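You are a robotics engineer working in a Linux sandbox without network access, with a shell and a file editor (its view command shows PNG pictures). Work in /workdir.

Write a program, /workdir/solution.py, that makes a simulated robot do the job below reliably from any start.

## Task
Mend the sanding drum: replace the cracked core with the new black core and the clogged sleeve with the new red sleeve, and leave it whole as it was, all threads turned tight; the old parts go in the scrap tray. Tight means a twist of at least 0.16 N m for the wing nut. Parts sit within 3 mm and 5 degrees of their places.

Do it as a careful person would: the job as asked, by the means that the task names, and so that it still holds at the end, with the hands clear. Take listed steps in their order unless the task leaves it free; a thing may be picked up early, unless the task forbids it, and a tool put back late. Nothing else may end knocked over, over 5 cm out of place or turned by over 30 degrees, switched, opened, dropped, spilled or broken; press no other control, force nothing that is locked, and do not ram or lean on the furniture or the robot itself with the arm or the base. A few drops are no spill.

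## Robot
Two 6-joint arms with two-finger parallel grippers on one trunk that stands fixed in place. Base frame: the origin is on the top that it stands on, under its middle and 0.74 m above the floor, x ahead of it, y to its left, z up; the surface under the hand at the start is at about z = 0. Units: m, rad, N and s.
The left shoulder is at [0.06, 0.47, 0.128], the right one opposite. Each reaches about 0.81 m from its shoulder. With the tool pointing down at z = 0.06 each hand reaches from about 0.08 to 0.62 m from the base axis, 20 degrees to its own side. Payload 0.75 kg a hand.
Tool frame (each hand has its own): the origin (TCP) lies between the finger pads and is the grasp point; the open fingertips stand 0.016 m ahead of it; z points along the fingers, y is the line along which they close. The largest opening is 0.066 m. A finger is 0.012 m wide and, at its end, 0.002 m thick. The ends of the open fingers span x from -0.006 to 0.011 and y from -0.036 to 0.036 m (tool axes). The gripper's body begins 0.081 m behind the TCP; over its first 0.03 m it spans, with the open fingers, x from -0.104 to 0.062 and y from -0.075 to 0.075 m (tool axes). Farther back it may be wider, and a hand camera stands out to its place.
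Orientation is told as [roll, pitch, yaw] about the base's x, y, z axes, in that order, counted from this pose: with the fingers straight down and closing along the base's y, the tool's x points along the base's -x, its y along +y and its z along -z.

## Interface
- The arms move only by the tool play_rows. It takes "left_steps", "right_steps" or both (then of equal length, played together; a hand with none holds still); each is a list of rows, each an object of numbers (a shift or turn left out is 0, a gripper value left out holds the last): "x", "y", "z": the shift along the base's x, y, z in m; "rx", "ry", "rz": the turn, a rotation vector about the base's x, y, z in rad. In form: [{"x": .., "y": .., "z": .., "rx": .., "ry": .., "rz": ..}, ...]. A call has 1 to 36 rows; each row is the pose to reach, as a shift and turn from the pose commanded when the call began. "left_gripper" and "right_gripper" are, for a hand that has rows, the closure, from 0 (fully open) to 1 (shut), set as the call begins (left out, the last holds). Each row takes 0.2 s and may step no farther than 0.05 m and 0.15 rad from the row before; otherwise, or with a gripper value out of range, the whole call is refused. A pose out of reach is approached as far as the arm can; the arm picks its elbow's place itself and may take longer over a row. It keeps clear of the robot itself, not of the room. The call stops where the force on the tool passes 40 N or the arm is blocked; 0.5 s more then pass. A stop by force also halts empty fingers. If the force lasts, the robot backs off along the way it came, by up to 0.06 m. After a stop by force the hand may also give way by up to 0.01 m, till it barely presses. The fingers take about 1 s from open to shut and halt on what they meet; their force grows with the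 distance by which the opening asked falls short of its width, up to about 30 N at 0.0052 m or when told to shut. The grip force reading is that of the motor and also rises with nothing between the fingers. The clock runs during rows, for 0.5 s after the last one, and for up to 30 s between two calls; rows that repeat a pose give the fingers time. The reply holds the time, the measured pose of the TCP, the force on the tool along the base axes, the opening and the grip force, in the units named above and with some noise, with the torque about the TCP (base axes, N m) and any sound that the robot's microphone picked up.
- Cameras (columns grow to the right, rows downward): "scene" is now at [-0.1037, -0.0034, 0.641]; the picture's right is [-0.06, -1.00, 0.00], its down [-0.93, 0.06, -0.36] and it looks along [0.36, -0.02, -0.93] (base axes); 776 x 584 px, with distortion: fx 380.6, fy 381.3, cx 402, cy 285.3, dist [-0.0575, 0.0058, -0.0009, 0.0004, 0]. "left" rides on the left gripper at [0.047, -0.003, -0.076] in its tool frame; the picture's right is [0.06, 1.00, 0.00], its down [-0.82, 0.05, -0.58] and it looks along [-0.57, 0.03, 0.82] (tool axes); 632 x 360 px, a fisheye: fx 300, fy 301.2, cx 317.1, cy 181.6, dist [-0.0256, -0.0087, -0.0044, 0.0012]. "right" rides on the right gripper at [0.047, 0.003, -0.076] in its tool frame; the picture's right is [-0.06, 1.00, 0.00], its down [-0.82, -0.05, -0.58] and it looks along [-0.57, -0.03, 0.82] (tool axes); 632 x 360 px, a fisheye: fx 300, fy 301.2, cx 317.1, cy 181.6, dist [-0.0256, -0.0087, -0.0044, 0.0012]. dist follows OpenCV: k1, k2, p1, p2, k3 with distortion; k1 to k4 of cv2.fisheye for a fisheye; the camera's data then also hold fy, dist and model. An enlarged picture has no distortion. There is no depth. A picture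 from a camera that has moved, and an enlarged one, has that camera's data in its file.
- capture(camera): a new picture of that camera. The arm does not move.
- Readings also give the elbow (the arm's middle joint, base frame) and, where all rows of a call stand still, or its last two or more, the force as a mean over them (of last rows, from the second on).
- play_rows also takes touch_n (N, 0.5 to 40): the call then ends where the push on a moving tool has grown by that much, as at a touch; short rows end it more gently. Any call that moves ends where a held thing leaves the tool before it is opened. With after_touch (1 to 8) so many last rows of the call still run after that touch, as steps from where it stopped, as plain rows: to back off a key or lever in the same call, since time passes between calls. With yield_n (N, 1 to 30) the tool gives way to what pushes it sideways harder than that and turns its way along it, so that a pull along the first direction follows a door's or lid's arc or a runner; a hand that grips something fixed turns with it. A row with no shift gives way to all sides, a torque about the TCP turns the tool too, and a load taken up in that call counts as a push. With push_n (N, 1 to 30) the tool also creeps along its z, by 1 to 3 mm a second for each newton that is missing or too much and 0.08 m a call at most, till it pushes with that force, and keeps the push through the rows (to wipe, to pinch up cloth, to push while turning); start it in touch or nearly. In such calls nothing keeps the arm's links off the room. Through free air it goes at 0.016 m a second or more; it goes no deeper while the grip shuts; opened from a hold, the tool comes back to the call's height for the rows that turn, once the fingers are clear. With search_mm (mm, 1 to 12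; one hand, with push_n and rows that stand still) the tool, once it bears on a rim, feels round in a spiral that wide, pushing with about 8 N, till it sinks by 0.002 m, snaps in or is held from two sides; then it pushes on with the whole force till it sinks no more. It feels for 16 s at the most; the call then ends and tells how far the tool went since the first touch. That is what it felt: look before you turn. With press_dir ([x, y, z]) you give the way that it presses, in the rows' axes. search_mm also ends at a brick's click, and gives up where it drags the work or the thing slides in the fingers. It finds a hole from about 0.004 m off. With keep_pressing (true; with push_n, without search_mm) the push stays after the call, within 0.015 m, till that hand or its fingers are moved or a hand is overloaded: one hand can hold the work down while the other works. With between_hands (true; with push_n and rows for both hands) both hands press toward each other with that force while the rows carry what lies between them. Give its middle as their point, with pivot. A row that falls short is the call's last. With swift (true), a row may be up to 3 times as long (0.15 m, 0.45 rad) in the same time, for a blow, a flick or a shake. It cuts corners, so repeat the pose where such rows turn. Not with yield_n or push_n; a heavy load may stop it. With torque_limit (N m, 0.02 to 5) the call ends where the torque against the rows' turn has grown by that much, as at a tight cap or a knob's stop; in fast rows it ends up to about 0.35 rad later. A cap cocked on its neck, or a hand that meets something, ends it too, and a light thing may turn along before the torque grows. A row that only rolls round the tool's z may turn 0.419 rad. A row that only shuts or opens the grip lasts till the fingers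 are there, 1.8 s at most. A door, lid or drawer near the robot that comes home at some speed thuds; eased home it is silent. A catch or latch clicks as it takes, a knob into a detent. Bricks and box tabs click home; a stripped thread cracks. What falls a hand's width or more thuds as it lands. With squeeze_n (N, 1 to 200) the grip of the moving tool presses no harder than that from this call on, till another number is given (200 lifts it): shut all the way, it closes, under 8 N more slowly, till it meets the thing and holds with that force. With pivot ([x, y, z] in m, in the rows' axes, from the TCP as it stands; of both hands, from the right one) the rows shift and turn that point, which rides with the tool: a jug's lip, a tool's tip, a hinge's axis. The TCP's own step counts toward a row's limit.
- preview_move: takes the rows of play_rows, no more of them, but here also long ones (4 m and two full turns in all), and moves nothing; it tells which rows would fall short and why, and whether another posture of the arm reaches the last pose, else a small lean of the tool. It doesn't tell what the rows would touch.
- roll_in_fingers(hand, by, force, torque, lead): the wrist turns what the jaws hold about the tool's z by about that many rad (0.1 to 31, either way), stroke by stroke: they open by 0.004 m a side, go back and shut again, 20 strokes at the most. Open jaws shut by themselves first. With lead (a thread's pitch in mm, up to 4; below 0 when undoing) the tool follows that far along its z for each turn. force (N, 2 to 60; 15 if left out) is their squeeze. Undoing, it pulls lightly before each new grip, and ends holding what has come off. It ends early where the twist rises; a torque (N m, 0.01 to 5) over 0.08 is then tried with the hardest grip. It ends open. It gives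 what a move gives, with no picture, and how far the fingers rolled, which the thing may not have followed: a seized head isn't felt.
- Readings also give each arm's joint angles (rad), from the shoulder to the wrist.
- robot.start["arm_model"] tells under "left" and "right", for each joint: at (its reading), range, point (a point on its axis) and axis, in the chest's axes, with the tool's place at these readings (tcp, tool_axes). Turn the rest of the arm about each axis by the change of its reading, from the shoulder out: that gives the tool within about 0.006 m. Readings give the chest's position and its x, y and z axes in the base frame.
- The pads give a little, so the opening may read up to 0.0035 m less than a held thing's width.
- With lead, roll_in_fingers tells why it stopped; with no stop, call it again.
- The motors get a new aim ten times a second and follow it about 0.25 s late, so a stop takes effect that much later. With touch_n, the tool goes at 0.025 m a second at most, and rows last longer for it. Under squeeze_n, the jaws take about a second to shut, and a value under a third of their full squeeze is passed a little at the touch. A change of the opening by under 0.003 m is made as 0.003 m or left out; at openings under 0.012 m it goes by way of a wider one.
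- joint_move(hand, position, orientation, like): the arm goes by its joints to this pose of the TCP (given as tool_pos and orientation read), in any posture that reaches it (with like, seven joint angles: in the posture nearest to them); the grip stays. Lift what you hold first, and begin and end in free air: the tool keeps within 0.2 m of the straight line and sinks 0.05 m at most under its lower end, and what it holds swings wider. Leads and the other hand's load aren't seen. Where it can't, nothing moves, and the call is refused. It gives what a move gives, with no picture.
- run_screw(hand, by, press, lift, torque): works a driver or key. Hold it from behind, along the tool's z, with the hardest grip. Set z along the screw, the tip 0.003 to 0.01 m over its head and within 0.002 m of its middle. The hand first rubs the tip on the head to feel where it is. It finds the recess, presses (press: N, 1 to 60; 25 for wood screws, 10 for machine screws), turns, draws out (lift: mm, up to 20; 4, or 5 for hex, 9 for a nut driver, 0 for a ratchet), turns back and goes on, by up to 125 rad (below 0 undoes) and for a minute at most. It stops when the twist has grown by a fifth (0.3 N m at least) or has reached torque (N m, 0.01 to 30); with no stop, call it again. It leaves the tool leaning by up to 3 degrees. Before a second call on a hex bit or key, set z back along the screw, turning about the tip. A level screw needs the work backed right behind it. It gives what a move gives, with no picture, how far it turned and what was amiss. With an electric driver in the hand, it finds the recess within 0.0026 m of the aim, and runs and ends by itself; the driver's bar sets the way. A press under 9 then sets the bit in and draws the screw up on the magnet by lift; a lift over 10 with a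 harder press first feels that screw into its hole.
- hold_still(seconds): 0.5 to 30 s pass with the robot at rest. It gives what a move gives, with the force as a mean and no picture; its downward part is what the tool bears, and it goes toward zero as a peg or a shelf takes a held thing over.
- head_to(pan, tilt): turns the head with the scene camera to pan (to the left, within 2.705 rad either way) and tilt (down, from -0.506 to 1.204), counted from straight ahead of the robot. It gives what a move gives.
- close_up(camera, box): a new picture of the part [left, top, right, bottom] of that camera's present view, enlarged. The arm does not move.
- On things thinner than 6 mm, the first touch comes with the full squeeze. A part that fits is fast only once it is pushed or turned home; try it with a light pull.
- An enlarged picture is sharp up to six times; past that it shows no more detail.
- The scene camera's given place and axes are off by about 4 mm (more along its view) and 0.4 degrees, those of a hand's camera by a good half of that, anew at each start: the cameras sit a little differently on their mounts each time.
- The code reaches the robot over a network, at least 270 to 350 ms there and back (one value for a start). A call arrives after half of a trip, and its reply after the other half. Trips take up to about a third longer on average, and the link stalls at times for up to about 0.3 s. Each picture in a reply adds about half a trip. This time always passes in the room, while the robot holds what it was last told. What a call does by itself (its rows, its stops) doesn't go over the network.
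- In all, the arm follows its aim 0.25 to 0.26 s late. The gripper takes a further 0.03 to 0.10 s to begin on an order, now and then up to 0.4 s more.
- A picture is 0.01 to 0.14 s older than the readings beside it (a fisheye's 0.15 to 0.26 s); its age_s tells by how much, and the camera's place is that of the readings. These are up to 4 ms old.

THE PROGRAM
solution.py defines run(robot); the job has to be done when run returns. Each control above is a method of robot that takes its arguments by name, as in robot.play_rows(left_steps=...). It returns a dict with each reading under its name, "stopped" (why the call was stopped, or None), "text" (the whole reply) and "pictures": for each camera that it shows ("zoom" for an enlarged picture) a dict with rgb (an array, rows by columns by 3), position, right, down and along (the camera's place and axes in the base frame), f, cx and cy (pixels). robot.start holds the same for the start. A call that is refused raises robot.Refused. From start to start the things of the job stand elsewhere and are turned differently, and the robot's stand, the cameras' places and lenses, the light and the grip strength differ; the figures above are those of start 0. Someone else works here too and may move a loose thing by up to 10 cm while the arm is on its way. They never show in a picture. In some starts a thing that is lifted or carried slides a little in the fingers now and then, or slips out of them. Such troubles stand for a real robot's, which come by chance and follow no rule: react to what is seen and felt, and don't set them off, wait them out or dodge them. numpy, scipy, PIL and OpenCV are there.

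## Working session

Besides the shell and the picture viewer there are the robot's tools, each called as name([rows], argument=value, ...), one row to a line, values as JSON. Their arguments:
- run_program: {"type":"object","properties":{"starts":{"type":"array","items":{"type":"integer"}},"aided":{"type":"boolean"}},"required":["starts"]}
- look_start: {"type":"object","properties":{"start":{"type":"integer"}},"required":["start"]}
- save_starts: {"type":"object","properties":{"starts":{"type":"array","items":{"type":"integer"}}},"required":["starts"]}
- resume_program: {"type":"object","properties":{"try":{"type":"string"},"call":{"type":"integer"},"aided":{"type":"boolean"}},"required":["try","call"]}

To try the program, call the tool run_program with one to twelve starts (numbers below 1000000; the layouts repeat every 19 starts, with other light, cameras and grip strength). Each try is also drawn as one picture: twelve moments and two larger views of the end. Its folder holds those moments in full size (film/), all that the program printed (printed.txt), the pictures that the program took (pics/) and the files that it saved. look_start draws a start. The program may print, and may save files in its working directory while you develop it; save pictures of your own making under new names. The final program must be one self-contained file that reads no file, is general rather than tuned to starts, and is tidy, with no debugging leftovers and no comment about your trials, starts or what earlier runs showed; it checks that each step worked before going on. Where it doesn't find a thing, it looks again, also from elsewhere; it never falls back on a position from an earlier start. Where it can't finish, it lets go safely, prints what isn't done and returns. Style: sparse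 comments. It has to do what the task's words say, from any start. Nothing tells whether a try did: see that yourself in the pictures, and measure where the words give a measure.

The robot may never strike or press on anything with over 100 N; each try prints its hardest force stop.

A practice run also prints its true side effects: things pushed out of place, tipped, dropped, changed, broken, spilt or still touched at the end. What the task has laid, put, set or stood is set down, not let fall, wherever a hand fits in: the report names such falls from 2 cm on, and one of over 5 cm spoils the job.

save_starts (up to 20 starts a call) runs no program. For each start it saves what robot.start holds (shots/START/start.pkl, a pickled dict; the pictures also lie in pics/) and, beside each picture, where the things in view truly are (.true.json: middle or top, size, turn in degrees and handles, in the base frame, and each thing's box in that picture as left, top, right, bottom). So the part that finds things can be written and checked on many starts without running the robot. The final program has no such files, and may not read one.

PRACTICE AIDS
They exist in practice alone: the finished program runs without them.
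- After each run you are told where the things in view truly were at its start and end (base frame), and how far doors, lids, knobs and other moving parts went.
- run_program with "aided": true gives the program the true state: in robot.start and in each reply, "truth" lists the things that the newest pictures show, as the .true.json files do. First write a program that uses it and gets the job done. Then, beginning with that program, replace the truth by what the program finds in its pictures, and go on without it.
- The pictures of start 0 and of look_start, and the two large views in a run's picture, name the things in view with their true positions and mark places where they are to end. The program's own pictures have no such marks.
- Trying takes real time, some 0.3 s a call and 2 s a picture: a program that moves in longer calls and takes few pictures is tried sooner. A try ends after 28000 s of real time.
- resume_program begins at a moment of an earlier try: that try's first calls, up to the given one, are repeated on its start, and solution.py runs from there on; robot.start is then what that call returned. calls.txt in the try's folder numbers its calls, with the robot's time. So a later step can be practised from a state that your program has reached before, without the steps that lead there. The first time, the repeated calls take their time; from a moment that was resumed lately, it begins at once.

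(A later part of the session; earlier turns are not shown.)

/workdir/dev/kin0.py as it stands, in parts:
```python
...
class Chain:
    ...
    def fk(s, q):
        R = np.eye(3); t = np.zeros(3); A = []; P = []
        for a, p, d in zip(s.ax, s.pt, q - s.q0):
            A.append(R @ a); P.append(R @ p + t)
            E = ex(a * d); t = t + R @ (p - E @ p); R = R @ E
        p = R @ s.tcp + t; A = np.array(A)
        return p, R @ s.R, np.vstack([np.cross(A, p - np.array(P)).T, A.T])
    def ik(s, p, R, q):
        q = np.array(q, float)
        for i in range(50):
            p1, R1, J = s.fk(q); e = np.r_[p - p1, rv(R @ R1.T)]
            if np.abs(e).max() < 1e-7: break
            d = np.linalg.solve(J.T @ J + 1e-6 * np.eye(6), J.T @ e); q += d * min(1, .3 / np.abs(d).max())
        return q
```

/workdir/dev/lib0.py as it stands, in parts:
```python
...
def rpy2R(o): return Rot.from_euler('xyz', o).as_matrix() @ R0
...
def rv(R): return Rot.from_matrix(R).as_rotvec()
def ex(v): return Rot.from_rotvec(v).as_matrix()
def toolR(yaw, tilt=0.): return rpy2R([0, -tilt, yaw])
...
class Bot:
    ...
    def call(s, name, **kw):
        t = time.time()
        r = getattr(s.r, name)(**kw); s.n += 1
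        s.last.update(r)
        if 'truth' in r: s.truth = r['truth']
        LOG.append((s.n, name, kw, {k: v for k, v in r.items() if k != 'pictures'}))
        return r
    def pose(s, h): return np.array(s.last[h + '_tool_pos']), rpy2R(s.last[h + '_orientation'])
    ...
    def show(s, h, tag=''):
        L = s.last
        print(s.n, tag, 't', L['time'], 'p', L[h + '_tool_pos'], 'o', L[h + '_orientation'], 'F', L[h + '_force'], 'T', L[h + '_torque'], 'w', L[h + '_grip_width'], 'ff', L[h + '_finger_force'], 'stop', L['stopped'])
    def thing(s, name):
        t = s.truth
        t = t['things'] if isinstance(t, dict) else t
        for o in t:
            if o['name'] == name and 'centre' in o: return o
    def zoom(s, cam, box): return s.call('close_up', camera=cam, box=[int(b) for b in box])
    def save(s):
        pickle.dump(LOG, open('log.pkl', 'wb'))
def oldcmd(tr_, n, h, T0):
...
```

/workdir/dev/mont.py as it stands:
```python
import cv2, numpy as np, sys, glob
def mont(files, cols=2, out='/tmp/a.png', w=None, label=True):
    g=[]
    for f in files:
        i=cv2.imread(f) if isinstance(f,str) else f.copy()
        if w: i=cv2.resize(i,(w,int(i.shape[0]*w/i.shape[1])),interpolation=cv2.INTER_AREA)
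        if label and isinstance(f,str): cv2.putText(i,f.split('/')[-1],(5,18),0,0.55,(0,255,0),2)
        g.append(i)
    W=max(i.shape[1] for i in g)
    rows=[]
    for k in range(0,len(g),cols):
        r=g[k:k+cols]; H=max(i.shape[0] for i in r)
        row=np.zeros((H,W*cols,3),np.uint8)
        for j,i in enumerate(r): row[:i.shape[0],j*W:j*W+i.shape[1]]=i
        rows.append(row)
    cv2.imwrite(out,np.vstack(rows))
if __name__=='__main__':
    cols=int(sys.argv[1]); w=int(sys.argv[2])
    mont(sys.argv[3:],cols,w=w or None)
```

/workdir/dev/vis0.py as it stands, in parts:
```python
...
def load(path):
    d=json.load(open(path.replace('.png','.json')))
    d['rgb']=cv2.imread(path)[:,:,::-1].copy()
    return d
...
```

```bash
cd /workdir/dev; cat > ctl1.py <<'EOF'
class Arm:
    def __init__(s, b, h):
        s.b, s.h = b, h; s.ch = Chain(b.r.start, h); s.cmd = s.read()
        s.mid = np.array([0, -.015, 0, 0, 0, 0.]); s.half = np.array([.002, .0135, .003, .003, .002, .003]); s.dir = np.zeros(6)
        s.off = np.zeros(6); s.verbose = False
    def read(s): p, R = s.b.pose(s.h); return pose(R, p)
    def true(s): p, R, _ = s.ch.fk(s.q() + s.off); return pose(R, p)
    def q(s):
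        T = s.read(); return s.ch.ik(T[:3, 3], T[:3, :3], np.array(s.b.last[s.h + '_joint angles'])[s.ch.idx])
    def tell(s, T):
        q = s.q(); s.off = s.ch.ik(T[:3, 3], T[:3, :3], q) - q
    def play(s, poses, grip=None, **kw):
        rows = [dict(zip(('x', 'y', 'z', 'rx', 'ry', 'rz'), map(float, np.r_[T[:3, 3] - s.cmd[:3, 3], rv(T[:3, :3] @ s.cmd[:3, :3].T)]))) for T in poses]
        kw[s.h + '_steps'] = rows
        if grip is not None: kw[s.h + '_gripper'] = float(grip)
        r = s.b.call('play_rows', **kw); s.cmd = poses[-1]
        if r['stopped']:
            print('STOP', r['stopped'])
            if 'measured' in r['stopped']: s.cmd = s.read()
        return r
    def lag(s):
        q = s.q(); return s.ch.ik(s.cmd[:3, 3], s.cmd[:3, :3], q) - q
    def move(s, *Ts, step=.025, astep=.12, learn=.6, tag='', **kw):
        A = s.true(); q = s.q() + s.off; poses = []
        for T in Ts:
            d = T[:3, 3] - A[:3, 3]; w = rv(T[:3, :3] @ A[:3, :3].T)
            n = max(1, int(np.ceil(max(np.linalg.norm(d) / step, np.linalg.norm(w) / astep))))
            for i in range(1, n + 1):
                q1 = s.ch.ik(A[:3, 3] + d * i / n, ex(w * i / n) @ A[:3, :3], q)
                s.dir = np.where(np.abs(q1 - q) > .001, np.sign(q1 - q), 0); q = q1
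                p, R, _ = s.ch.fk(q - s.off + s.mid + s.dir * s.half); poses.append(pose(R, p))
            A = T
        poses.append(poses[-1])
        for i in range(0, len(poses), 36):
            r = s.play(poses[i:i + 36], **kw)
            if r['stopped']: break
        lag = s.lag(); moved = (s.dir != 0)
        if not r['stopped']: s.mid += learn * moved * (lag - s.dir * s.half - s.mid)
        B = s.true()
        if s.verbose or tag: print(s.b.n, s.h[0], tag, 'at', (B[:3, 3] * 1000).round(1), 'err', ((B[:3, 3] - T[:3, 3]) * 1000).round(1), np.degrees(rv(B[:3, :3] @ T[:3, :3].T)).round(1), 'lag', (lag * 1000).round().astype(int), 'F', r[s.h + '_force'], 'w', r[s.h + '_grip_width'])
        return r
    def settle(s, T, tol=.001, n=4, **kw):
        for i in range(n):
            s.move(T, **kw); e = s.true()[:3, 3] - T[:3, 3]
            if np.linalg.norm(e[:2]) < tol and abs(e[2]) < 1.5 * tol: break
    def grip(s, g, n=1, **kw):
        r = s.play([s.cmd] * n, grip=g, **kw); print(s.b.n, 'grip', g, r[s.h + '_grip_width'], r[s.h + '_finger_force'], (s.true()[:3, 3] * 1000).round(1))
    def spin(s, ang, d, grip, **kw):
        z = s.cmd[:3, 2]; n = int(np.ceil(abs(ang) / .41))
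        return s.play([s.cmd] + [pose(ex(-z * ang * i / n) @ s.cmd[:3, :3], s.cmd[:3, 3] + np.array(d) * i / n) for i in range(1, n + 1)], grip=grip, **kw)
    def dump(s): return dict(cmd=s.cmd, mid=s.mid, off=s.off)
def tr(b, *names):
    print('    ', ' | '.join('%s %s y%s t%s' % (n, o['centre'], o['yaw'], o['tilt']) for n in names for o in [b.thing(n)] if o))
def at(x, y, z, yaw=0, tilt=0): return pose(toolR(yaw, tilt), [x, y, z])
def up(T, d): T = T.copy(); T[2, 3] += d; return T
def check(b, arms, name):
    print('CHECK', name, b.n); pickle.dump([a.dump() for a in arms], open(name + '.pkl', 'wb'))
def restore(arms, path):
    for a, d in zip(arms, pickle.load(open('/workdir/runs/' + path + '.pkl', 'rb'))): a.__dict__.update(d)
EOF
cat > e7.py <<'EOF'
def run(robot):
    b = Bot(robot); h = 'right'; a = Arm(b, h); l = Arm(b, 'left'); A = [a, l]
    a.cmd = oldcmd('009_start0', 16, h, oldcmd('008_start0', 51, h, pose(rpy2R([-0.002, 0.012, -0.003]), [0.3005, -0.4702, 0.3252])))
    a.mid = np.array([-0.0056, -0.0167, -0.0004, 0.0133, -0.0119, -0.0089])
    E = ex(np.radians([-1.9, .05, 3.6])); p = np.array([.1957, -.0044, .1645]); a.tell(pose(E, np.array([.2, -.01, .1602]) - E @ p) @ a.read()); print('off', a.off)
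    box = [187, 0, 447, 200]
    a.move(up(a.true(), .04), step=.01, tag='lift'); tr(b, 'wing nut'); b.zoom(h, box)
    dz = a.true()[2, 3] - (b.thing('wing nut')['centre'][2] - .0125)
    a.move(at(.2, -.01, .21, 1.5)); a.move(at(.2, -.01, .21, 0))
    a.move(at(.19, -.14, .21), at(.19, -.14, .06), tag='over'); tr(b, 'wing nut'); b.zoom(h, box)
    a.move(at(.19, -.14, dz - .012), step=.004, touch_n=4, learn=0, tag='down'); tr(b, 'wing nut'); print(a.lag())
    a.grip(0); tr(b, 'wing nut'); a.move(at(.19, -.14, .08), tag='up'); b.zoom(h, box)
    a.move(at(.19, -.14, .2), at(.2, -.01, .2)); b.zoom(h, box); check(b, A, 'nutoff')
    a.settle(at(.2, -.01, .16)); a.settle(at(.2, -.01, .1425), tag='washer'); a.grip(1, squeeze_n=15); b.zoom(h, box)
    a.move(at(.2, -.01, .2), step=.01, tag='lift'); tr(b, 'clamp washer', 'clogged sleeve'); b.zoom(h, box)
    dz = a.true()[2, 3] - (b.thing('clamp washer')['centre'][2] - .006)
    a.move(at(.10, -.12, .2), at(.10, -.12, .06), tag='over'); tr(b, 'clamp washer')
    a.move(at(.10, -.12, dz - .012), step=.004, touch_n=4, learn=0, tag='down'); tr(b, 'clamp washer')
    a.grip(0); tr(b, 'clamp washer'); a.move(at(.10, -.12, .08), tag='up'); b.zoom(h, box)
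    a.move(at(.10, -.12, .2), at(.2, -.01, .2)); b.zoom(h, box); check(b, A, 'washeroff')
    a.settle(at(.2, -.01, .16)); a.settle(at(.2, -.01, .112), tag='sleeve'); a.grip(1, squeeze_n=8); b.zoom(h, box)
    a.move(at(.2, -.01, .15), step=.01, tag='lift'); tr(b, 'cracked core', 'clogged sleeve'); b.zoom(h, box)
    a.move(at(.2, -.01, .22), step=.01, tag='lift'); tr(b, 'cracked core', 'clogged sleeve'); b.zoom(h, box)
    check(b, A, 'sleeveup')
    b.save()
EOF
cat lib0.py kin0.py fit0.py ctl1.py e7.py > ../solution.py
```

```text
(no output)
```

resume_program(try="runs/009_start0", call=67, aided=true)

```text
start 0: the program ran to its end; ended at 205 s after 41 calls; force stops 0; side effects: old sleeve is still touched; picture: runs/010_start0/film.png
truly, at the start (base frame, m): guide wheel middle [0.2, -0.01, 0.068], turned -90.0 degrees; black core middle [0.18, 0.303, 0.025], turned 166.0 degrees; red sleeve middle [0.007, 0.253, 0.025], turned -158.0 degrees; clamp washer middle [0.2, -0.01, 0.13], turned -90.0 degrees; wing nut middle [0.2, -0.01, 0.149], turned -90.0 degrees; cracked core middle [0.2, -0.01, 0.099], turned -90.0 degrees; clogged sleeve middle [0.2, -0.01, 0.099], turned -90.0 degrees; scrap tray top [0.161, -0.278, 0.004], turned -99.0 degrees; oil can middle [0.53, 0.52, 0.093], turned -60.0 degrees; scrap tray middle [0.161, -0.278, 0.018], turned -99.0 degrees
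truly, at the end (base frame, m): guide wheel middle [0.201, -0.01, 0.068], turned -85.0 degrees; black core middle [0.18, 0.303, 0.025], turned 166.0 degrees; red sleeve middle [0.007, 0.253, 0.025], turned -158.0 degrees; clamp washer middle [0.101, -0.127, 0.006], turned -90.0 degrees; wing nut middle [0.191, -0.142, 0.012], turned -93.0 degrees; cracked core middle [0.2, -0.01, 0.099], turned -86.0 degrees; clogged sleeve middle [0.202, -0.002, 0.207], turned -89.0 degrees; scrap tray top [0.161, -0.278, 0.004], turned -99.0 degrees; leaflet middle [0.416, -0.065, 0.133], turned -84.0 degrees; scrap tray middle [0.161, -0.278, 0.018], turned -99.0 degrees; oil can middle [0.53, 0.52, 0.093], turned -60.0 degrees
w 0.0656
CHECK nutoff 12
16 r washer at [199.1 -11.9 140.4] err [-0.9 -1.9 -2.1] [0.  0.1 0.2] lag [ -6   5  34  16 -46 -11] F [0.6, -1.5, 0.3] w 0.0656
17 r washer at [199.7 -11.5 141.2] err [-0.3 -1.5 -1.3] [-0.2  0.  -0.3] lag [ -6   5  27  12 -44 -12] F [-3.0, -10.2, -2.4] w 0.0656
18 r washer at [199.9 -10.1 142.9] err [-0.1 -0.1  0.4] [-0.2  0.1  0.1] lag [ -6   1  36  13 -52 -13] F [-2.1, -10.2, -2.7] w 0.0656
19 grip 1 0.0504 13.1 [200.   -9.8 143. ]
21 r lift at [200.9  -6.8 198.6] err [ 0.9  3.2 -1.4] [0.  0.  0.1] lag [ -6 -12  52  14 -53  -9] F [-3.4, -11.0, -5.1] w 0.0504
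     clamp washer [0.2, -0.007, 0.186] y-90.0 t0 | clogged sleeve [0.2, -0.01, 0.099] y-90.0 t0
23 r over at [  99.3 -127.1   67.3] err [-0.7 -7.1  7.3] [ 0.3 -0.  -0.1] lag [ -6  29  30  14 -66 -13] F [-0.5, 0.3, 2.4] w 0.0504
     clamp washer [0.101, -0.129, 0.053] y-90.0 t1
STOP stopped in row 16 (right hand): the force on the tool changed by as much as was asked; the commanded pose now lies on the row's line, as far along as the tool got
24 r down at [  99.5 -125.4   19.5] err [-0.5 -5.4 12.9] [ 0.5 -0.1 -0.1] lag [ -7  62  22  16 -84 -13] F [-0.1, 3.0, -1.4] w 0.0504
     clamp washer [0.101, -0.127, 0.006] y-90.0 t0
25 grip 0 0.066 0.1 [  99.5 -125.5   19.5]
     clamp washer [0.101, -0.127, 0.006] y-90.0 t0
26 r up at [ 100.  -120.8   95.6] err [-0.  -0.8 15.6] [ 0.9 -0.2 -0. ] lag [ -7  23  45  16 -90 -14] F [-0.2, 0.8, -4.8] w 0.066
CHECK washeroff 29
32 r sleeve at [198.9 -13.7 113.7] err [-1.1 -3.7  1.7] [0.2 0.  0. ] lag [ -3  24  61   3 -80   0] F [-0.3, 1.2, 3.3] w 0.066
33 r sleeve at [199.2 -12.9 111.4] err [-0.8 -2.9 -0.6] [-0.2  0.1  0. ] lag [ -2  25  49   2 -75   3] F [-3.3, -9.7, -1.6] w 0.066
34 r sleeve at [200.2 -11.9 111.8] err [ 0.2 -1.9 -0.2] [-0.2 -0.1  0. ] lag [ -3  25  49   5 -77   3] F [-2.5, -10.5, -2.5] w 0.066
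35 r sleeve at [200.3  -9.6 111.5] err [ 0.3  0.4 -0.5] [-0.1  0.   0. ] lag [ -3  20  55  10 -82   1] F [-2.6, -9.9, -2.4] w 0.066
36 grip 1 0.0508 6.1 [199.6  -9.  111.9]
38 r lift at [200.4  -8.2 144.8] err [ 0.4  1.8 -5.2] [-0.8  0.2 -0. ] lag [ -3 -25  68   7 -86  -1] F [0.1, 0.3, -6.4] w 0.0508
     cracked core [0.2, -0.01, 0.099] y-86.0 t1 | clogged sleeve [0.2, -0.009, 0.131] y-90.0 t1
40 r lift at [202.1  -2.3 220.9] err [2.1 7.7 0.9] [ 0.5 -0.  -0. ] lag [ -3 -21 116   5 -96   0] F [-2.4, -9.8, -4.5] w 0.0508
     cracked core [0.2, -0.01, 0.099] y-86.0 t0 | clogged sleeve [0.202, -0.002, 0.207] y-89.0 t1
CHECK sleeveup 41
```

```bash
cd /workdir; head -22 runs/010_start0/printed.txt | cut -c1-220; python3 dev/mont.py 4 400 runs/010_start0/pics/*zoom.png
```

```text
off [-0.0086  0.0124 -0.0062 -0.0077  0.0278 -0.0706]
1 r lift at [198.8 -10.3 210.5] err [-0.9  0.1 -1.8] [0.2 1.4 0.2] lag [  3  -4  -8 -11  -7   0] F [-3.7, -10.6, -5.2] w 0.0476
     wing nut [0.198, -0.01, 0.199] y73.0 t2
5 r over at [ 191.3 -137.5   64.2] err [1.3 2.5 4.2] [ 0.3 -0.5  0.1] lag [ -6   1   8  12 -12 -12] F [0.2, 0.7, 3.6] w 0.0476
     wing nut [0.193, -0.138, 0.052] y-94.0 t1
STOP stopped in row 13 (right hand): the force on the tool changed by as much as was asked; the commanded pose now lies on the row's line, as far along as the tool got
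7 r down at [ 190.1 -140.5   23.9] err [ 0.1 -0.5 11.9] [ 0.1 -0.6  0.1] lag [ -7  29  10  16 -41 -17] F [0.1, -0.7, 0.1] w 0.0476
     wing nut [0.192, -0.141, 0.012] y-93.0 t0
[-0.0072  0.0291  0.0097  0.0162 -0.0411 -0.0174]
8 grip 0 0.0656 0.1 [ 189.  -141.8   23.9]
     wing nut [0.191, -0.142, 0.012] y-93.0 t0
9 r up at [ 189.1 -140.8   97.3] err [-0.9 -0.8 17.3] [ 0.1 -0.6 -0.1] lag [-12   5  19  19 -54 -24] F [0.2, 1.2, -4.1] w 0.0656
CHECK nutoff 12
16 r washer at [199.1 -11.9 140.4] err [-0.9 -1.9 -2.1] [0.  0.1 0.2] lag [ -6   5  34  16 -46 -11] F [0.6, -1.5, 0.3] w 0.0656
17 r washer at [199.7 -11.5 141.2] err [-0.3 -1.5 -1.3] [-0.2  0.  -0.3] lag [ -6   5  27  12 -44 -12] F [-3.0, -10.2, -2.4] w 0.0656
18 r washer at [199.9 -10.1 142.9] err [-0.1 -0.1  0.4] [-0.2  0.1  0.1] lag [ -6   1  36  13 -52 -13] F [-2.1, -10.2, -2.7] w 0.0656
19 grip 1 0.0504 13.1 [200.   -9.8 143. ]
21 r lift at [200.9  -6.8 198.6] err [ 0.9  3.2 -1.4] [0.  0.  0.1] lag [ -6 -12  52  14 -53  -9] F [-3.4, -11.0, -5.1] w 0.0504
     clamp washer [0.2, -0.007, 0.186] y-90.0 t0 | clogged sleeve [0.2, -0.01, 0.099] y-90.0 t0
23 r over at [  99.3 -127.1   67.3] err [-0.7 -7.1  7.3] [ 0.3 -0.  -0.1] lag [ -6  29  30  14 -66 -13] F [-0.5, 0.3, 2.4] w 0.0504
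     clamp washer [0.101, -0.129, 0.053] y-90.0 t1
STOP stopped in row 16 (right hand): the force on the tool changed by as much as was asked; the commanded pose now lies on the row's line, as far along as the tool got
```

View /tmp/a.png

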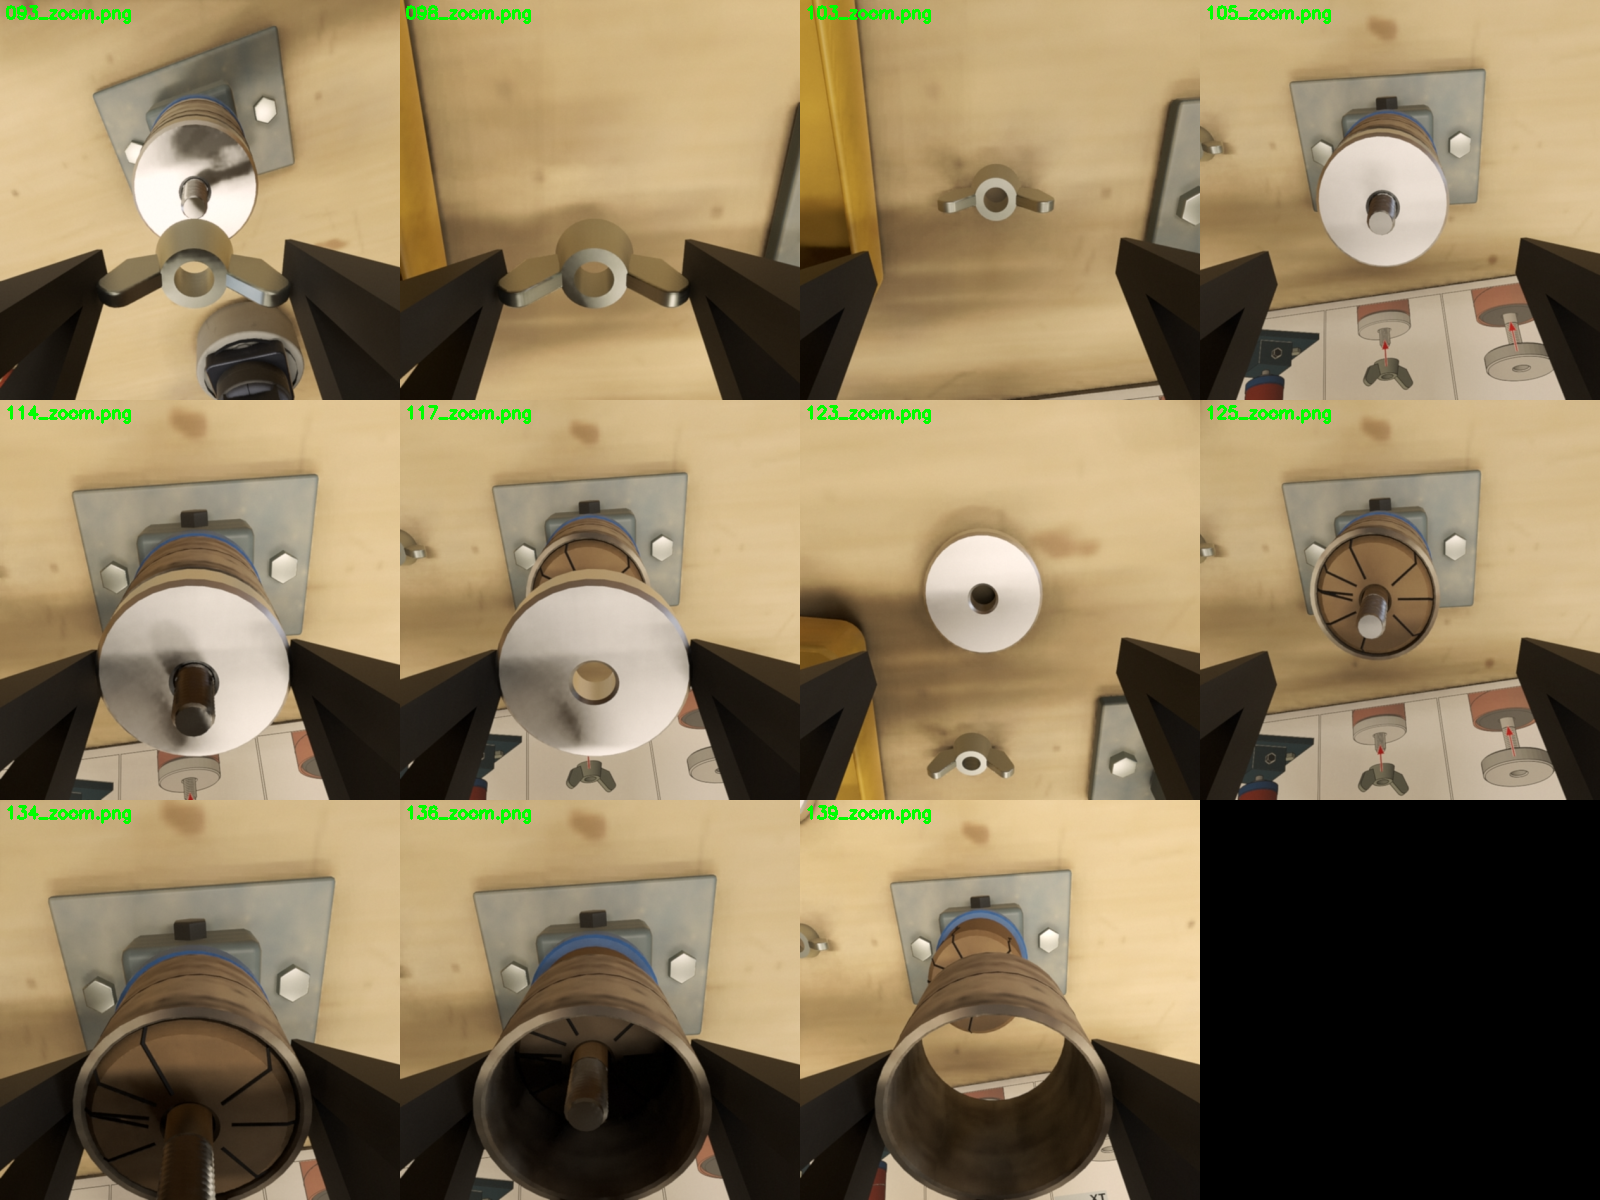

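```bash
cd /workdir/dev; python3 - <<'EOF'
import pickle, numpy as np, json
for s in range(19):
    d=pickle.load(open(f'/workdir/shots/{s}/start.pkl','rb'))
    t={o['name']:o for o in json.load(open(f'/workdir/shots/{s}/pics/000_scene.true.json')) if 'centre' in o} if True else None
    f=lambda n: np.round(t[n]['centre'][:2],2).tolist() if n in t else None
    print(s,'drum',f('wing nut'),'core',f('black core'),'slv',f('red sleeve'),'tray',f('scrap tray'),t['scrap tray']['yaw'] if 'scrap tray' in t else None,'leaf',f('leaflet'),'L',np.round(d['left_tool_pos'],2),d['left_orientation'],'R',np.round(d['right_tool_pos'],2),d['right_orientation'])
EOF
```

```text
0 drum None core None slv None tray None None leaf None L [0.35 0.33 0.31] [0.007, 0.012, -0.002] R [ 0.3  -0.47  0.33] [-0.002, 0.012, -0.003]
1 drum None core None slv None tray None None leaf None L [0.31 0.33 0.31] [0.005, 0.012, -0.002] R [ 0.3  -0.47  0.33] [0.0, 0.01, -0.002]
2 drum None core None slv None tray None None leaf None L [0.29 0.2  0.31] [0.01, 0.009, -0.004] R [ 0.28 -0.07  0.31] [-0.014, 0.007, 0.004]
3 drum None core None slv None tray None None leaf None L [0.28 0.31 0.31] [0.009, 0.009, 0.0] R [ 0.3  -0.47  0.33] [-0.001, 0.012, 0.0]
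4 drum None core None slv None tray None None leaf None L [0.32 0.34 0.31] [0.003, 0.012, 0.0] R [ 0.3  -0.47  0.33] [0.002, 0.012, -0.004]
5 drum None core None slv None tray None None leaf None L [0.31 0.28 0.31] [0.009, 0.01, -0.002] R [ 0.3  -0.47  0.33] [-0.002, 0.01, 0.002]
6 drum None core None slv None tray None None leaf None L [0.4  0.47 0.3 ] [-0.002, 0.014, -0.002] R [ 0.28 -0.21  0.31] [-0.011, 0.01, 0.002]
7 drum None core None slv None tray None None leaf None L [0.29 0.39 0.36] [0.004, 0.009, 0.002] R [ 0.3  -0.47  0.33] [-0.002, 0.011, 0.004]
8 drum None core None slv None tray None None leaf None L [0.4  0.47 0.3 ] [0.002, 0.016, 0.0] R [ 0.3  -0.18  0.31] [-0.01, 0.009, 0.004]
9 drum None core None slv None tray None None leaf None L [0.31 0.18 0.31] [0.012, 0.009, -0.003] R [ 0.27 -0.1   0.31] [-0.014, 0.007, 0.002]
10 drum None core None slv None tray None None leaf None L [0.31 0.28 0.34] [0.008, 0.011, -0.002] R [ 0.3  -0.47  0.33] [-0.002, 0.01, -0.002]
11 drum None core None slv None tray None None leaf None L [0.26 0.13 0.31] [0.012, 0.007, -0.004] R [ 0.27 -0.09  0.31] [-0.014, 0.007, 0.004]
12 drum None core None slv None tray None None leaf None L [0.29 0.2  0.31] [0.011, 0.009, -0.002] R [ 0.28 -0.06  0.31] [-0.01, 0.005, 0.003]
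13 drum None core None slv None tray None None leaf None L [0.26 0.14 0.31] [0.014, 0.007, -0.004] R [ 0.27 -0.11  0.31] [-0.012, 0.007, 0.004]
14 drum None core None slv None tray None None leaf None L [0.3  0.19 0.31] [0.01, 0.009, -0.003] R [ 0.28 -0.07  0.31] [-0.014, 0.008, 0.003]
15 drum None core None slv None tray None None leaf None L [0.29 0.4  0.31] [0.002, 0.012, -0.002] R [ 0.3  -0.47  0.32] [0.002, 0.012, 0.005]
16 drum None core None slv None tray None None leaf None L [0.3  0.29 0.31] [0.009, 0.009, 0.0] R [ 0.3  -0.47  0.32] [0.002, 0.012, -0.002]
17 drum None core None slv None tray None None leaf None L [0.28 0.21 0.31] [0.011, 0.009, -0.003] R [ 0.28 -0.06  0.31] [-0.012, 0.005, 0.005]
18 drum None core None slv None tray None None leaf None L [0.31 0.29 0.31] [0.009, 0.009, -0.002] R [ 0.3  -0.47  0.33] [0.0, 0.011, 0.004]
```

```bash
cd /workdir/dev; head -c 600 ../shots/2/pics/000_scene.true.json; cat > truth.py <<'EOF'
import json, glob
def things(s):
    out={}
    for f in sorted(glob.glob(f'/workdir/shots/{s}/pics/*.true.json')):
        j=json.load(open(f))
        for o in (j['things'] if isinstance(j,dict) else j):
            if 'centre' in o or 'middle' in o: out[o['name']]=o
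    return out
EOF
python3 - <<'EOF'
import numpy as np
from truth import things
print()
for s in range(19):
    t=things(s)
    f=lambda n: np.round(t[n].get('centre',t[n].get('middle'))[:2],2).tolist() if n in t else None
    print(s,'drum',f('wing nut'),'core',f('black core'),'slv',f('red sleeve'),'tray',f('scrap tray'),t['scrap tray']['yaw'] if 'scrap tray' in t else None,'leaf',f('leaflet'),t['leaflet']['yaw'] if 'leaflet' in t else None,'oil',f('oil can'))
EOF
```

```text
{"time_s": 0.0, "things": [{"name": "guide wheel", "centre": [0.3, 0.09, 0.068], "size": [0.053, 0.053, 0.012], "yaw": -90.0, "tilt": 0, "foot_top_z": [0.062, 0.074], "box": [379, 345, 405, 356]}, {"name": "black core", "centre": [0.406, 0.124, 0.025], "size": [0.046, 0.046, 0.05], "yaw": -120.0, "tilt": 0, "foot_top_z": [0.0, 0.05], "box": [376, 299, 396, 323]}, {"name": "red sleeve", "centre": [0.32, 0.251, 0.025], "size": [0.052, 0.052, 0.049], "yaw": -37.0, "tilt": 0, "foot_top_z": [0.0, 0.049], "box": [309, 321, 336, 353]}, {"name": "clamp washer", "centre": [0.3, 0.09, 0.13], "size": [0.
0 drum [0.2, -0.01] core [0.18, 0.3] slv [0.01, 0.25] tray [0.16, -0.28] -99.0 leaf None None oil [0.53, 0.52]
1 drum [0.3, 0.09] core [0.2, 0.39] slv [0.21, 0.27] tray [0.17, -0.22] -93.0 leaf None None oil None
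2 drum [0.3, 0.09] core [0.41, 0.12] slv [0.32, 0.25] tray [0.37, -0.1] -62.0 leaf [0.62, 0.15] -89.0 oil None
3 drum [0.15, 0.09] core [0.2, 0.23] slv [0.05, 0.13] tray [0.19, -0.26] -60.0 leaf [0.43, 0.22] -84.0 oil [0.48, 0.62]
4 drum [0.2, 0.09] core [0.0, 0.25] slv [0.09, 0.1] tray [0.26, -0.26] -93.0 leaf [0.41, 0.22] -82.0 oil [0.53, 0.62]
5 drum [0.25, 0.04] core [0.2, 0.16] slv [0.35, 0.35] tray [0.18, -0.22] -114.0 leaf [0.46, -0.08] -81.0 oil None
6 drum [0.25, -0.06] core [0.34, -0.06] slv [0.16, 0.27] tray [0.33, -0.33] -82.0 leaf [0.56, 0.01] -90.0 oil [0.58, 0.47]
7 drum [0.25, 0.09] core [0.32, 0.33] slv [0.23, 0.25] tray None None leaf [0.53, 0.21] -80.0 oil None
8 drum [0.3, -0.06] core [0.14, 0.05] slv [0.28, 0.08] tray [0.36, -0.34] -118.0 leaf [0.54, 0.04] -89.0 oil [0.63, 0.47]
9 drum [0.25, 0.04] core [0.13, -0.01] slv [0.3, 0.21] tray [0.22, -0.23] -85.0 leaf [0.5, 0.06] -84.0 oil None
10 drum [0.3, 0.04] core [0.25, 0.28] slv [0.29, 0.16] tray None None leaf None None oil None
11 drum [0.25, -0.06] core [0.25, 0.29] slv [0.21, 0.19] tray [0.19, -0.24] -79.0 leaf [0.45, -0.01] -100.0 oil None
12 drum [0.3, 0.04] core [0.19, 0.11] slv [0.36, 0.18] tray [0.26, -0.17] -86.0 leaf [0.55, 0.06] -85.0 oil None
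13 drum [0.3, -0.01] core [0.33, 0.17] slv [0.16, 0.25] tray [0.17, -0.29] -51.0 leaf [0.6, -0.0] -85.0 oil None
14 drum [0.3, 0.09] core [0.15, 0.1] slv [0.4, 0.2] tray [0.35, -0.14] -103.0 leaf [0.58, 0.16] -94.0 oil None
15 drum [0.2, 0.09] core [0.08, 0.15] slv [0.1, 0.26] tray [0.14, -0.2] -115.0 leaf [0.46, 0.18] -74.0 oil [0.53, 0.62]
16 drum [0.3, 0.09] core [0.33, 0.21] slv [0.04, 0.27] tray [0.34, -0.19] -65.0 leaf [0.57, 0.22] -102.0 oil None
17 drum [0.3, 0.09] core [0.3, 0.23] slv [0.09, 0.2] tray [0.22, -0.26] -96.0 leaf [0.57, 0.08] -82.0 oil None
18 drum [0.3, 0.09] core [0.22, 0.2] slv [0.31, 0.28] tray [0.27, -0.21] -79.0 leaf None None oil None
```

```bash
cd /workdir/dev; cat > e8.py <<'EOF'
def run(robot):
    b = Bot(robot); h = 'left'; a = Arm(b, h); t0 = time.time(); print(time.ctime())
    pickle.dump({k: v for k, v in robot.start.items() if k != 'pictures'}, open('start.pkl', 'wb'))
    c = np.array(b.thing('black core')['centre'])
    r = b.call('joint_move', hand=h, position=[c[0], c[1], .25], orientation=[0, 0, 0]); b.show(h, 'jm'); print(r['text'][:200])
    a.cmd = at(c[0], c[1], .25); print(a.lag())
    a.settle(at(c[0], c[1], .1)); b.zoom(h, [187, 0, 447, 200]); a.settle(at(c[0], c[1], .04)); a.grip(1, squeeze_n=20); b.zoom(h, [187, 0, 447, 200])
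    a.move(at(c[0], c[1], .15), tag='up'); tr(b, 'black core')
    rng = np.random.default_rng(int(c[1] * 1000)); out = []
    for k in range(56):
        if k % 4 == 0:
            for i in range(100):
                if k < 36: p = rng.uniform([.05, .17, .13], [.3, .27, .25]) if k % 8 else rng.uniform([.2, .2, .13], [.33, .42, .25])
                else: p = rng.uniform([.13, -.05, .24], [.28, .15, .27])
                if .22 < np.hypot(p[0] - .06, p[1] - .47) < .53: break
            if k == 36: a.move(up(a.true(), .26 - a.true()[2, 3]))
            R = ex(np.r_[rng.uniform(-.25, .25, 2), 0] * (k < 36)) @ toolR(rng.uniform(-1, .6))
            T = pose(R, p)
        else: T = pose(ex(rng.normal(0, .05, 3)) @ R, p + rng.normal(0, .008, 3))
        a.move(T, learn=0, step=.04, astep=.14)
        out.append((a.q(), a.dir.copy(), a.lag(), b.thing('black core')))
    pickle.dump(out, open('data.pkl', 'wb')); b.save(); print(time.time() - t0, time.ctime())
EOF
cat lib0.py kin0.py fit0.py ctl1.py e8.py > ../solution.py
```

```text
(no output)
```

run_program(starts=[0,1,18], aided=true)

```text
start 0: the program crashed; ended at 39 s after 27 calls; force stops 0; side effects: drum core is still touched; picture: runs/011_start0/film.png
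truly, at the start (base frame, m): guide wheel middle [0.2, -0.01, 0.068], turned -90.0 degrees; black core middle [0.18, 0.303, 0.025], turned 166.0 degrees; red sleeve middle [0.007, 0.253, 0.025], turned -158.0 degrees; clamp washer middle [0.2, -0.01, 0.13], turned -90.0 degrees; wing nut middle [0.2, -0.01, 0.149], turned -90.0 degrees; cracked core middle [0.2, -0.01, 0.099], turned -90.0 degrees; clogged sleeve middle [0.2, -0.01, 0.099], turned -90.0 degrees; scrap tray top [0.161, -0.278, 0.004], turned -99.0 degrees; oil can middle [0.53, 0.52, 0.093], turned -60.0 degrees; scrap tray middle [0.161, -0.278, 0.018], turned -99.0 degrees
truly, at the end (base frame, m): guide wheel middle [0.2, -0.01, 0.068], turned -90.0 degrees; black core middle [0.274, 0.262, 0.146], turned 158.0 degrees; red sleeve middle [0.007, 0.253, 0.025], turned -158.0 degrees; clamp washer middle [0.2, -0.01, 0.13], turned -90.0 degrees; wing nut middle [0.2, -0.01, 0.149], turned -90.0 degrees; cracked core middle [0.2, -0.01, 0.099], turned -90.0 degrees; clogged sleeve middle [0.2, -0.01, 0.099], turned -90.0 degrees; scrap tray top [0.161, -0.278, 0.004], turned -99.0 degrees; leaflet middle [0.416, -0.065, 0.133], turned -84.0 degrees; oil can middle [0.53, 0.52, 0.093], turned -60.0 degrees; scrap tray middle [0.161, -0.278, 0.018], turned -99.0 degrees
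Thu Dec 24 21:49:39 2026
1 jm t 1.6 p [0.1813, 0.3024, 0.248] o [0.014, 0.009, -0.002] F [3.8, -4.6, 3.6] T [0.12, 0.15, 0.0] w 0.066 ff 0.1 stop None
time: 1.6
left_tool_pos: [0.1813, 0.3024, 0.248]
left_orientation: [0.014, 0.009, -0.002]
left_force: [3.8, -4.6, 3.6]
left_torque: [0.12, 0.15, 0.0]
left_grip_width: 0.066
left_finger_force: 0.1
left
[ 0.0025 -0.0145  0.0033  0.0009 -0.0054  0.0047]
8 grip 1 0.042 17.0 [179.5 303.3  38. ]
10 l up at [177.7 303.9 149.8] err [-2.3  0.9 -0.2] [-0.2  0.  -0.3] lag [ -1 -12 -19  -2   6   4] F [0.1, -1.6, -6.1] w 0.0418
     black core [0.178, 0.308, 0.136] y166.0 t1
Traceback (most recent call last):
  File "solution.py", line 281, in run
    a.move(T, learn=0, step=.04, astep=.14)
    ~~~~~~^^^^^^^^^^^^^^^^^^^^^^^^^^^^^^^^^
  File "solution.py", line 237, in move
    r = s.play(poses[i:i + 36], **kw)
  File "solution.py", line 218, in play
    r = s.b.call('play_rows', **kw); s.cmd = poses[-1]
  File "solution.py", line 16, in call
    r = getattr(s.r, name)(**kw); s.n += 1
Refused: row 1 steps farther than a row can; nothing moved

start 1: the program ran to its end; ended at 102 s after 64 calls; force stops 0; side effects: drum core is still touched; picture: runs/011_start1/film.png
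truly, at the start (base frame, m): guide wheel middle [0.3, 0.09, 0.068], turned -90.0 degrees; black core middle [0.197, 0.394, 0.025], turned 142.0 degrees; red sleeve middle [0.212, 0.269, 0.025], turned 114.0 degrees; clamp washer middle [0.3, 0.09, 0.13], turned -90.0 degrees; wing nut middle [0.3, 0.09, 0.149], turned -90.0 degrees; clogged sleeve middle [0.3, 0.09, 0.099], turned -90.0 degrees; scrap tray top [0.167, -0.215, 0.004], turned -93.0 degrees; scrap tray middle [0.167, -0.215, 0.018], turned -93.0 degrees
truly, at the end (base frame, m): guide wheel middle [0.3, 0.09, 0.068], turned -90.0 degrees; black core middle [0.209, 0.068, 0.254], turned 128.0 degrees; red sleeve middle [0.212, 0.269, 0.025], turned 114.0 degrees; clamp washer middle [0.3, 0.09, 0.13], turned -90.0 degrees; wing nut middle [0.3, 0.09, 0.149], turned -90.0 degrees; clogged sleeve middle [0.3, 0.09, 0.099], turned -90.0 degrees; scrap tray top [0.167, -0.215, 0.004], turned -93.0 degrees; leaflet middle [0.538, -0.018, 0.133], turned -82.0 degrees; scrap tray middle [0.167, -0.215, 0.018], turned -93.0 degrees
Thu Dec 24 21:49:37 2026
1 jm t 1.6 p [0.1973, 0.3936, 0.2498] o [0.005, 0.011, 0.0] F [2.7, -2.0, 4.4] T [0.14, 0.17, 0.0] w 0.0659 ff 0.1 stop None
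time: 1.6
left_tool_pos: [0.1973, 0.3936, 0.2498]
left_orientation: [0.005, 0.011, 0.0]
left_force: [2.7, -2.0, 4.4]
left_torque: [0.14, 0.17, 0.0]
left_grip_width: 0.0659
left_finger_force: 0.1
left_
[-0.0001 -0.0096  0.0044 -0.001  -0.0069 -0.0002]
5 grip 1 0.0424 17.2 [197.3 393.2  39.4]
7 l up at [193.5 396.  149. ] err [-3.5  2.  -1. ] [-0.2 -0.3  0.2] lag [  0  -8 -17   0   2  -3] F [0.5, -0.1, -5.7] w 0.0424
     black core [0.193, 0.395, 0.134] y142.0 t1
180.21201872825623 Thu Dec 24 21:52:37 2026

start 18: the program crashed; ended at 23 s after 16 calls; force stops 0; side effects: drum core is still touched; picture: runs/011_start18/film.png
truly, at the start (base frame, m): guide wheel middle [0.3, 0.09, 0.068], turned -90.0 degrees; black core middle [0.219, 0.196, 0.025], turned 176.0 degrees; red sleeve middle [0.308, 0.283, 0.025], turned 82.0 degrees; clamp washer middle [0.3, 0.09, 0.13], turned -90.0 degrees; wing nut middle [0.3, 0.09, 0.149], turned -90.0 degrees; clogged sleeve middle [0.3, 0.09, 0.099], turned -90.0 degrees; scrap tray top [0.272, -0.207, 0.004], turned -79.0 degrees; scrap tray middle [0.272, -0.207, 0.018], turned -79.0 degrees
truly, at the end (base frame, m): guide wheel middle [0.3, 0.09, 0.068], turned -90.0 degrees; black core middle [0.168, 0.181, 0.187], turned 144.0 degrees; red sleeve middle [0.308, 0.283, 0.025], turned 82.0 degrees; clamp washer middle [0.3, 0.09, 0.13], turned -90.0 degrees; wing nut middle [0.3, 0.09, 0.149], turned -90.0 degrees; clogged sleeve middle [0.3, 0.09, 0.099], turned -90.0 degrees; scrap tray top [0.272, -0.207, 0.004], turned -79.0 degrees; scrap tray middle [0.272, -0.207, 0.018], turned -79.0 degrees; leaflet middle [0.553, -0.02, 0.133], turned -81.0 degrees
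Thu Dec 24 21:49:39 2026
1 jm t 1.3 p [0.2205, 0.1955, 0.2452] o [0.016, 0.009, -0.004] F [3.1, -4.5, 4.3] T [0.21, 0.07, -0.04] w 0.066 ff 0.1 stop None
time: 1.3
left_tool_pos: [0.2205, 0.1955, 0.2452]
left_orientation: [0.016, 0.009, -0.004]
left_force: [3.1, -4.5, 4.3]
left_torque: [0.21, 0.07, -0.04]
left_grip_width: 0.066
left_finger_force: 0.1
l
[ 0.0031 -0.0152  0.0001  0.0004 -0.0032  0.0071]
7 grip 1 0.0432 18.8 [218.5 196.2  39.1]
9 l up at [218.8 199.8 147.2] err [-0.2  3.8 -2.8] [-0.   0.  -0.1] lag [  3 -22 -17  -1   5   5] F [0.1, -0.8, -5.7] w 0.0432
     black core [0.22, 0.208, 0.133] y176.0 t0
Traceback (most recent call last):
  File "solution.py", line 281, in run
    a.move(T, learn=0, step=.04, astep=.14)
    ~~~~~~^^^^^^^^^^^^^^^^^^^^^^^^^^^^^^^^^
  File "solution.py", line 237, in move
    r = s.play(poses[i:i + 36], **kw)
  File "solution.py", line 218, in play
    r = s.b.call('play_rows', **kw); s.cmd = poses[-1]
  File "solution.py", line 16, in call
    r = getattr(s.r, name)(**kw); s.n += 1
Refused: row 1 steps farther than a row can; nothing moved
```

```bash
cd /workdir/dev; sed -i 's/learn=0, step=.04, astep=.14/learn=0, step=.028, astep=.1/' e8.py; cat lib0.py kin0.py fit0.py ctl1.py e8.py > ../solution.py
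```

```text
(no output)
```

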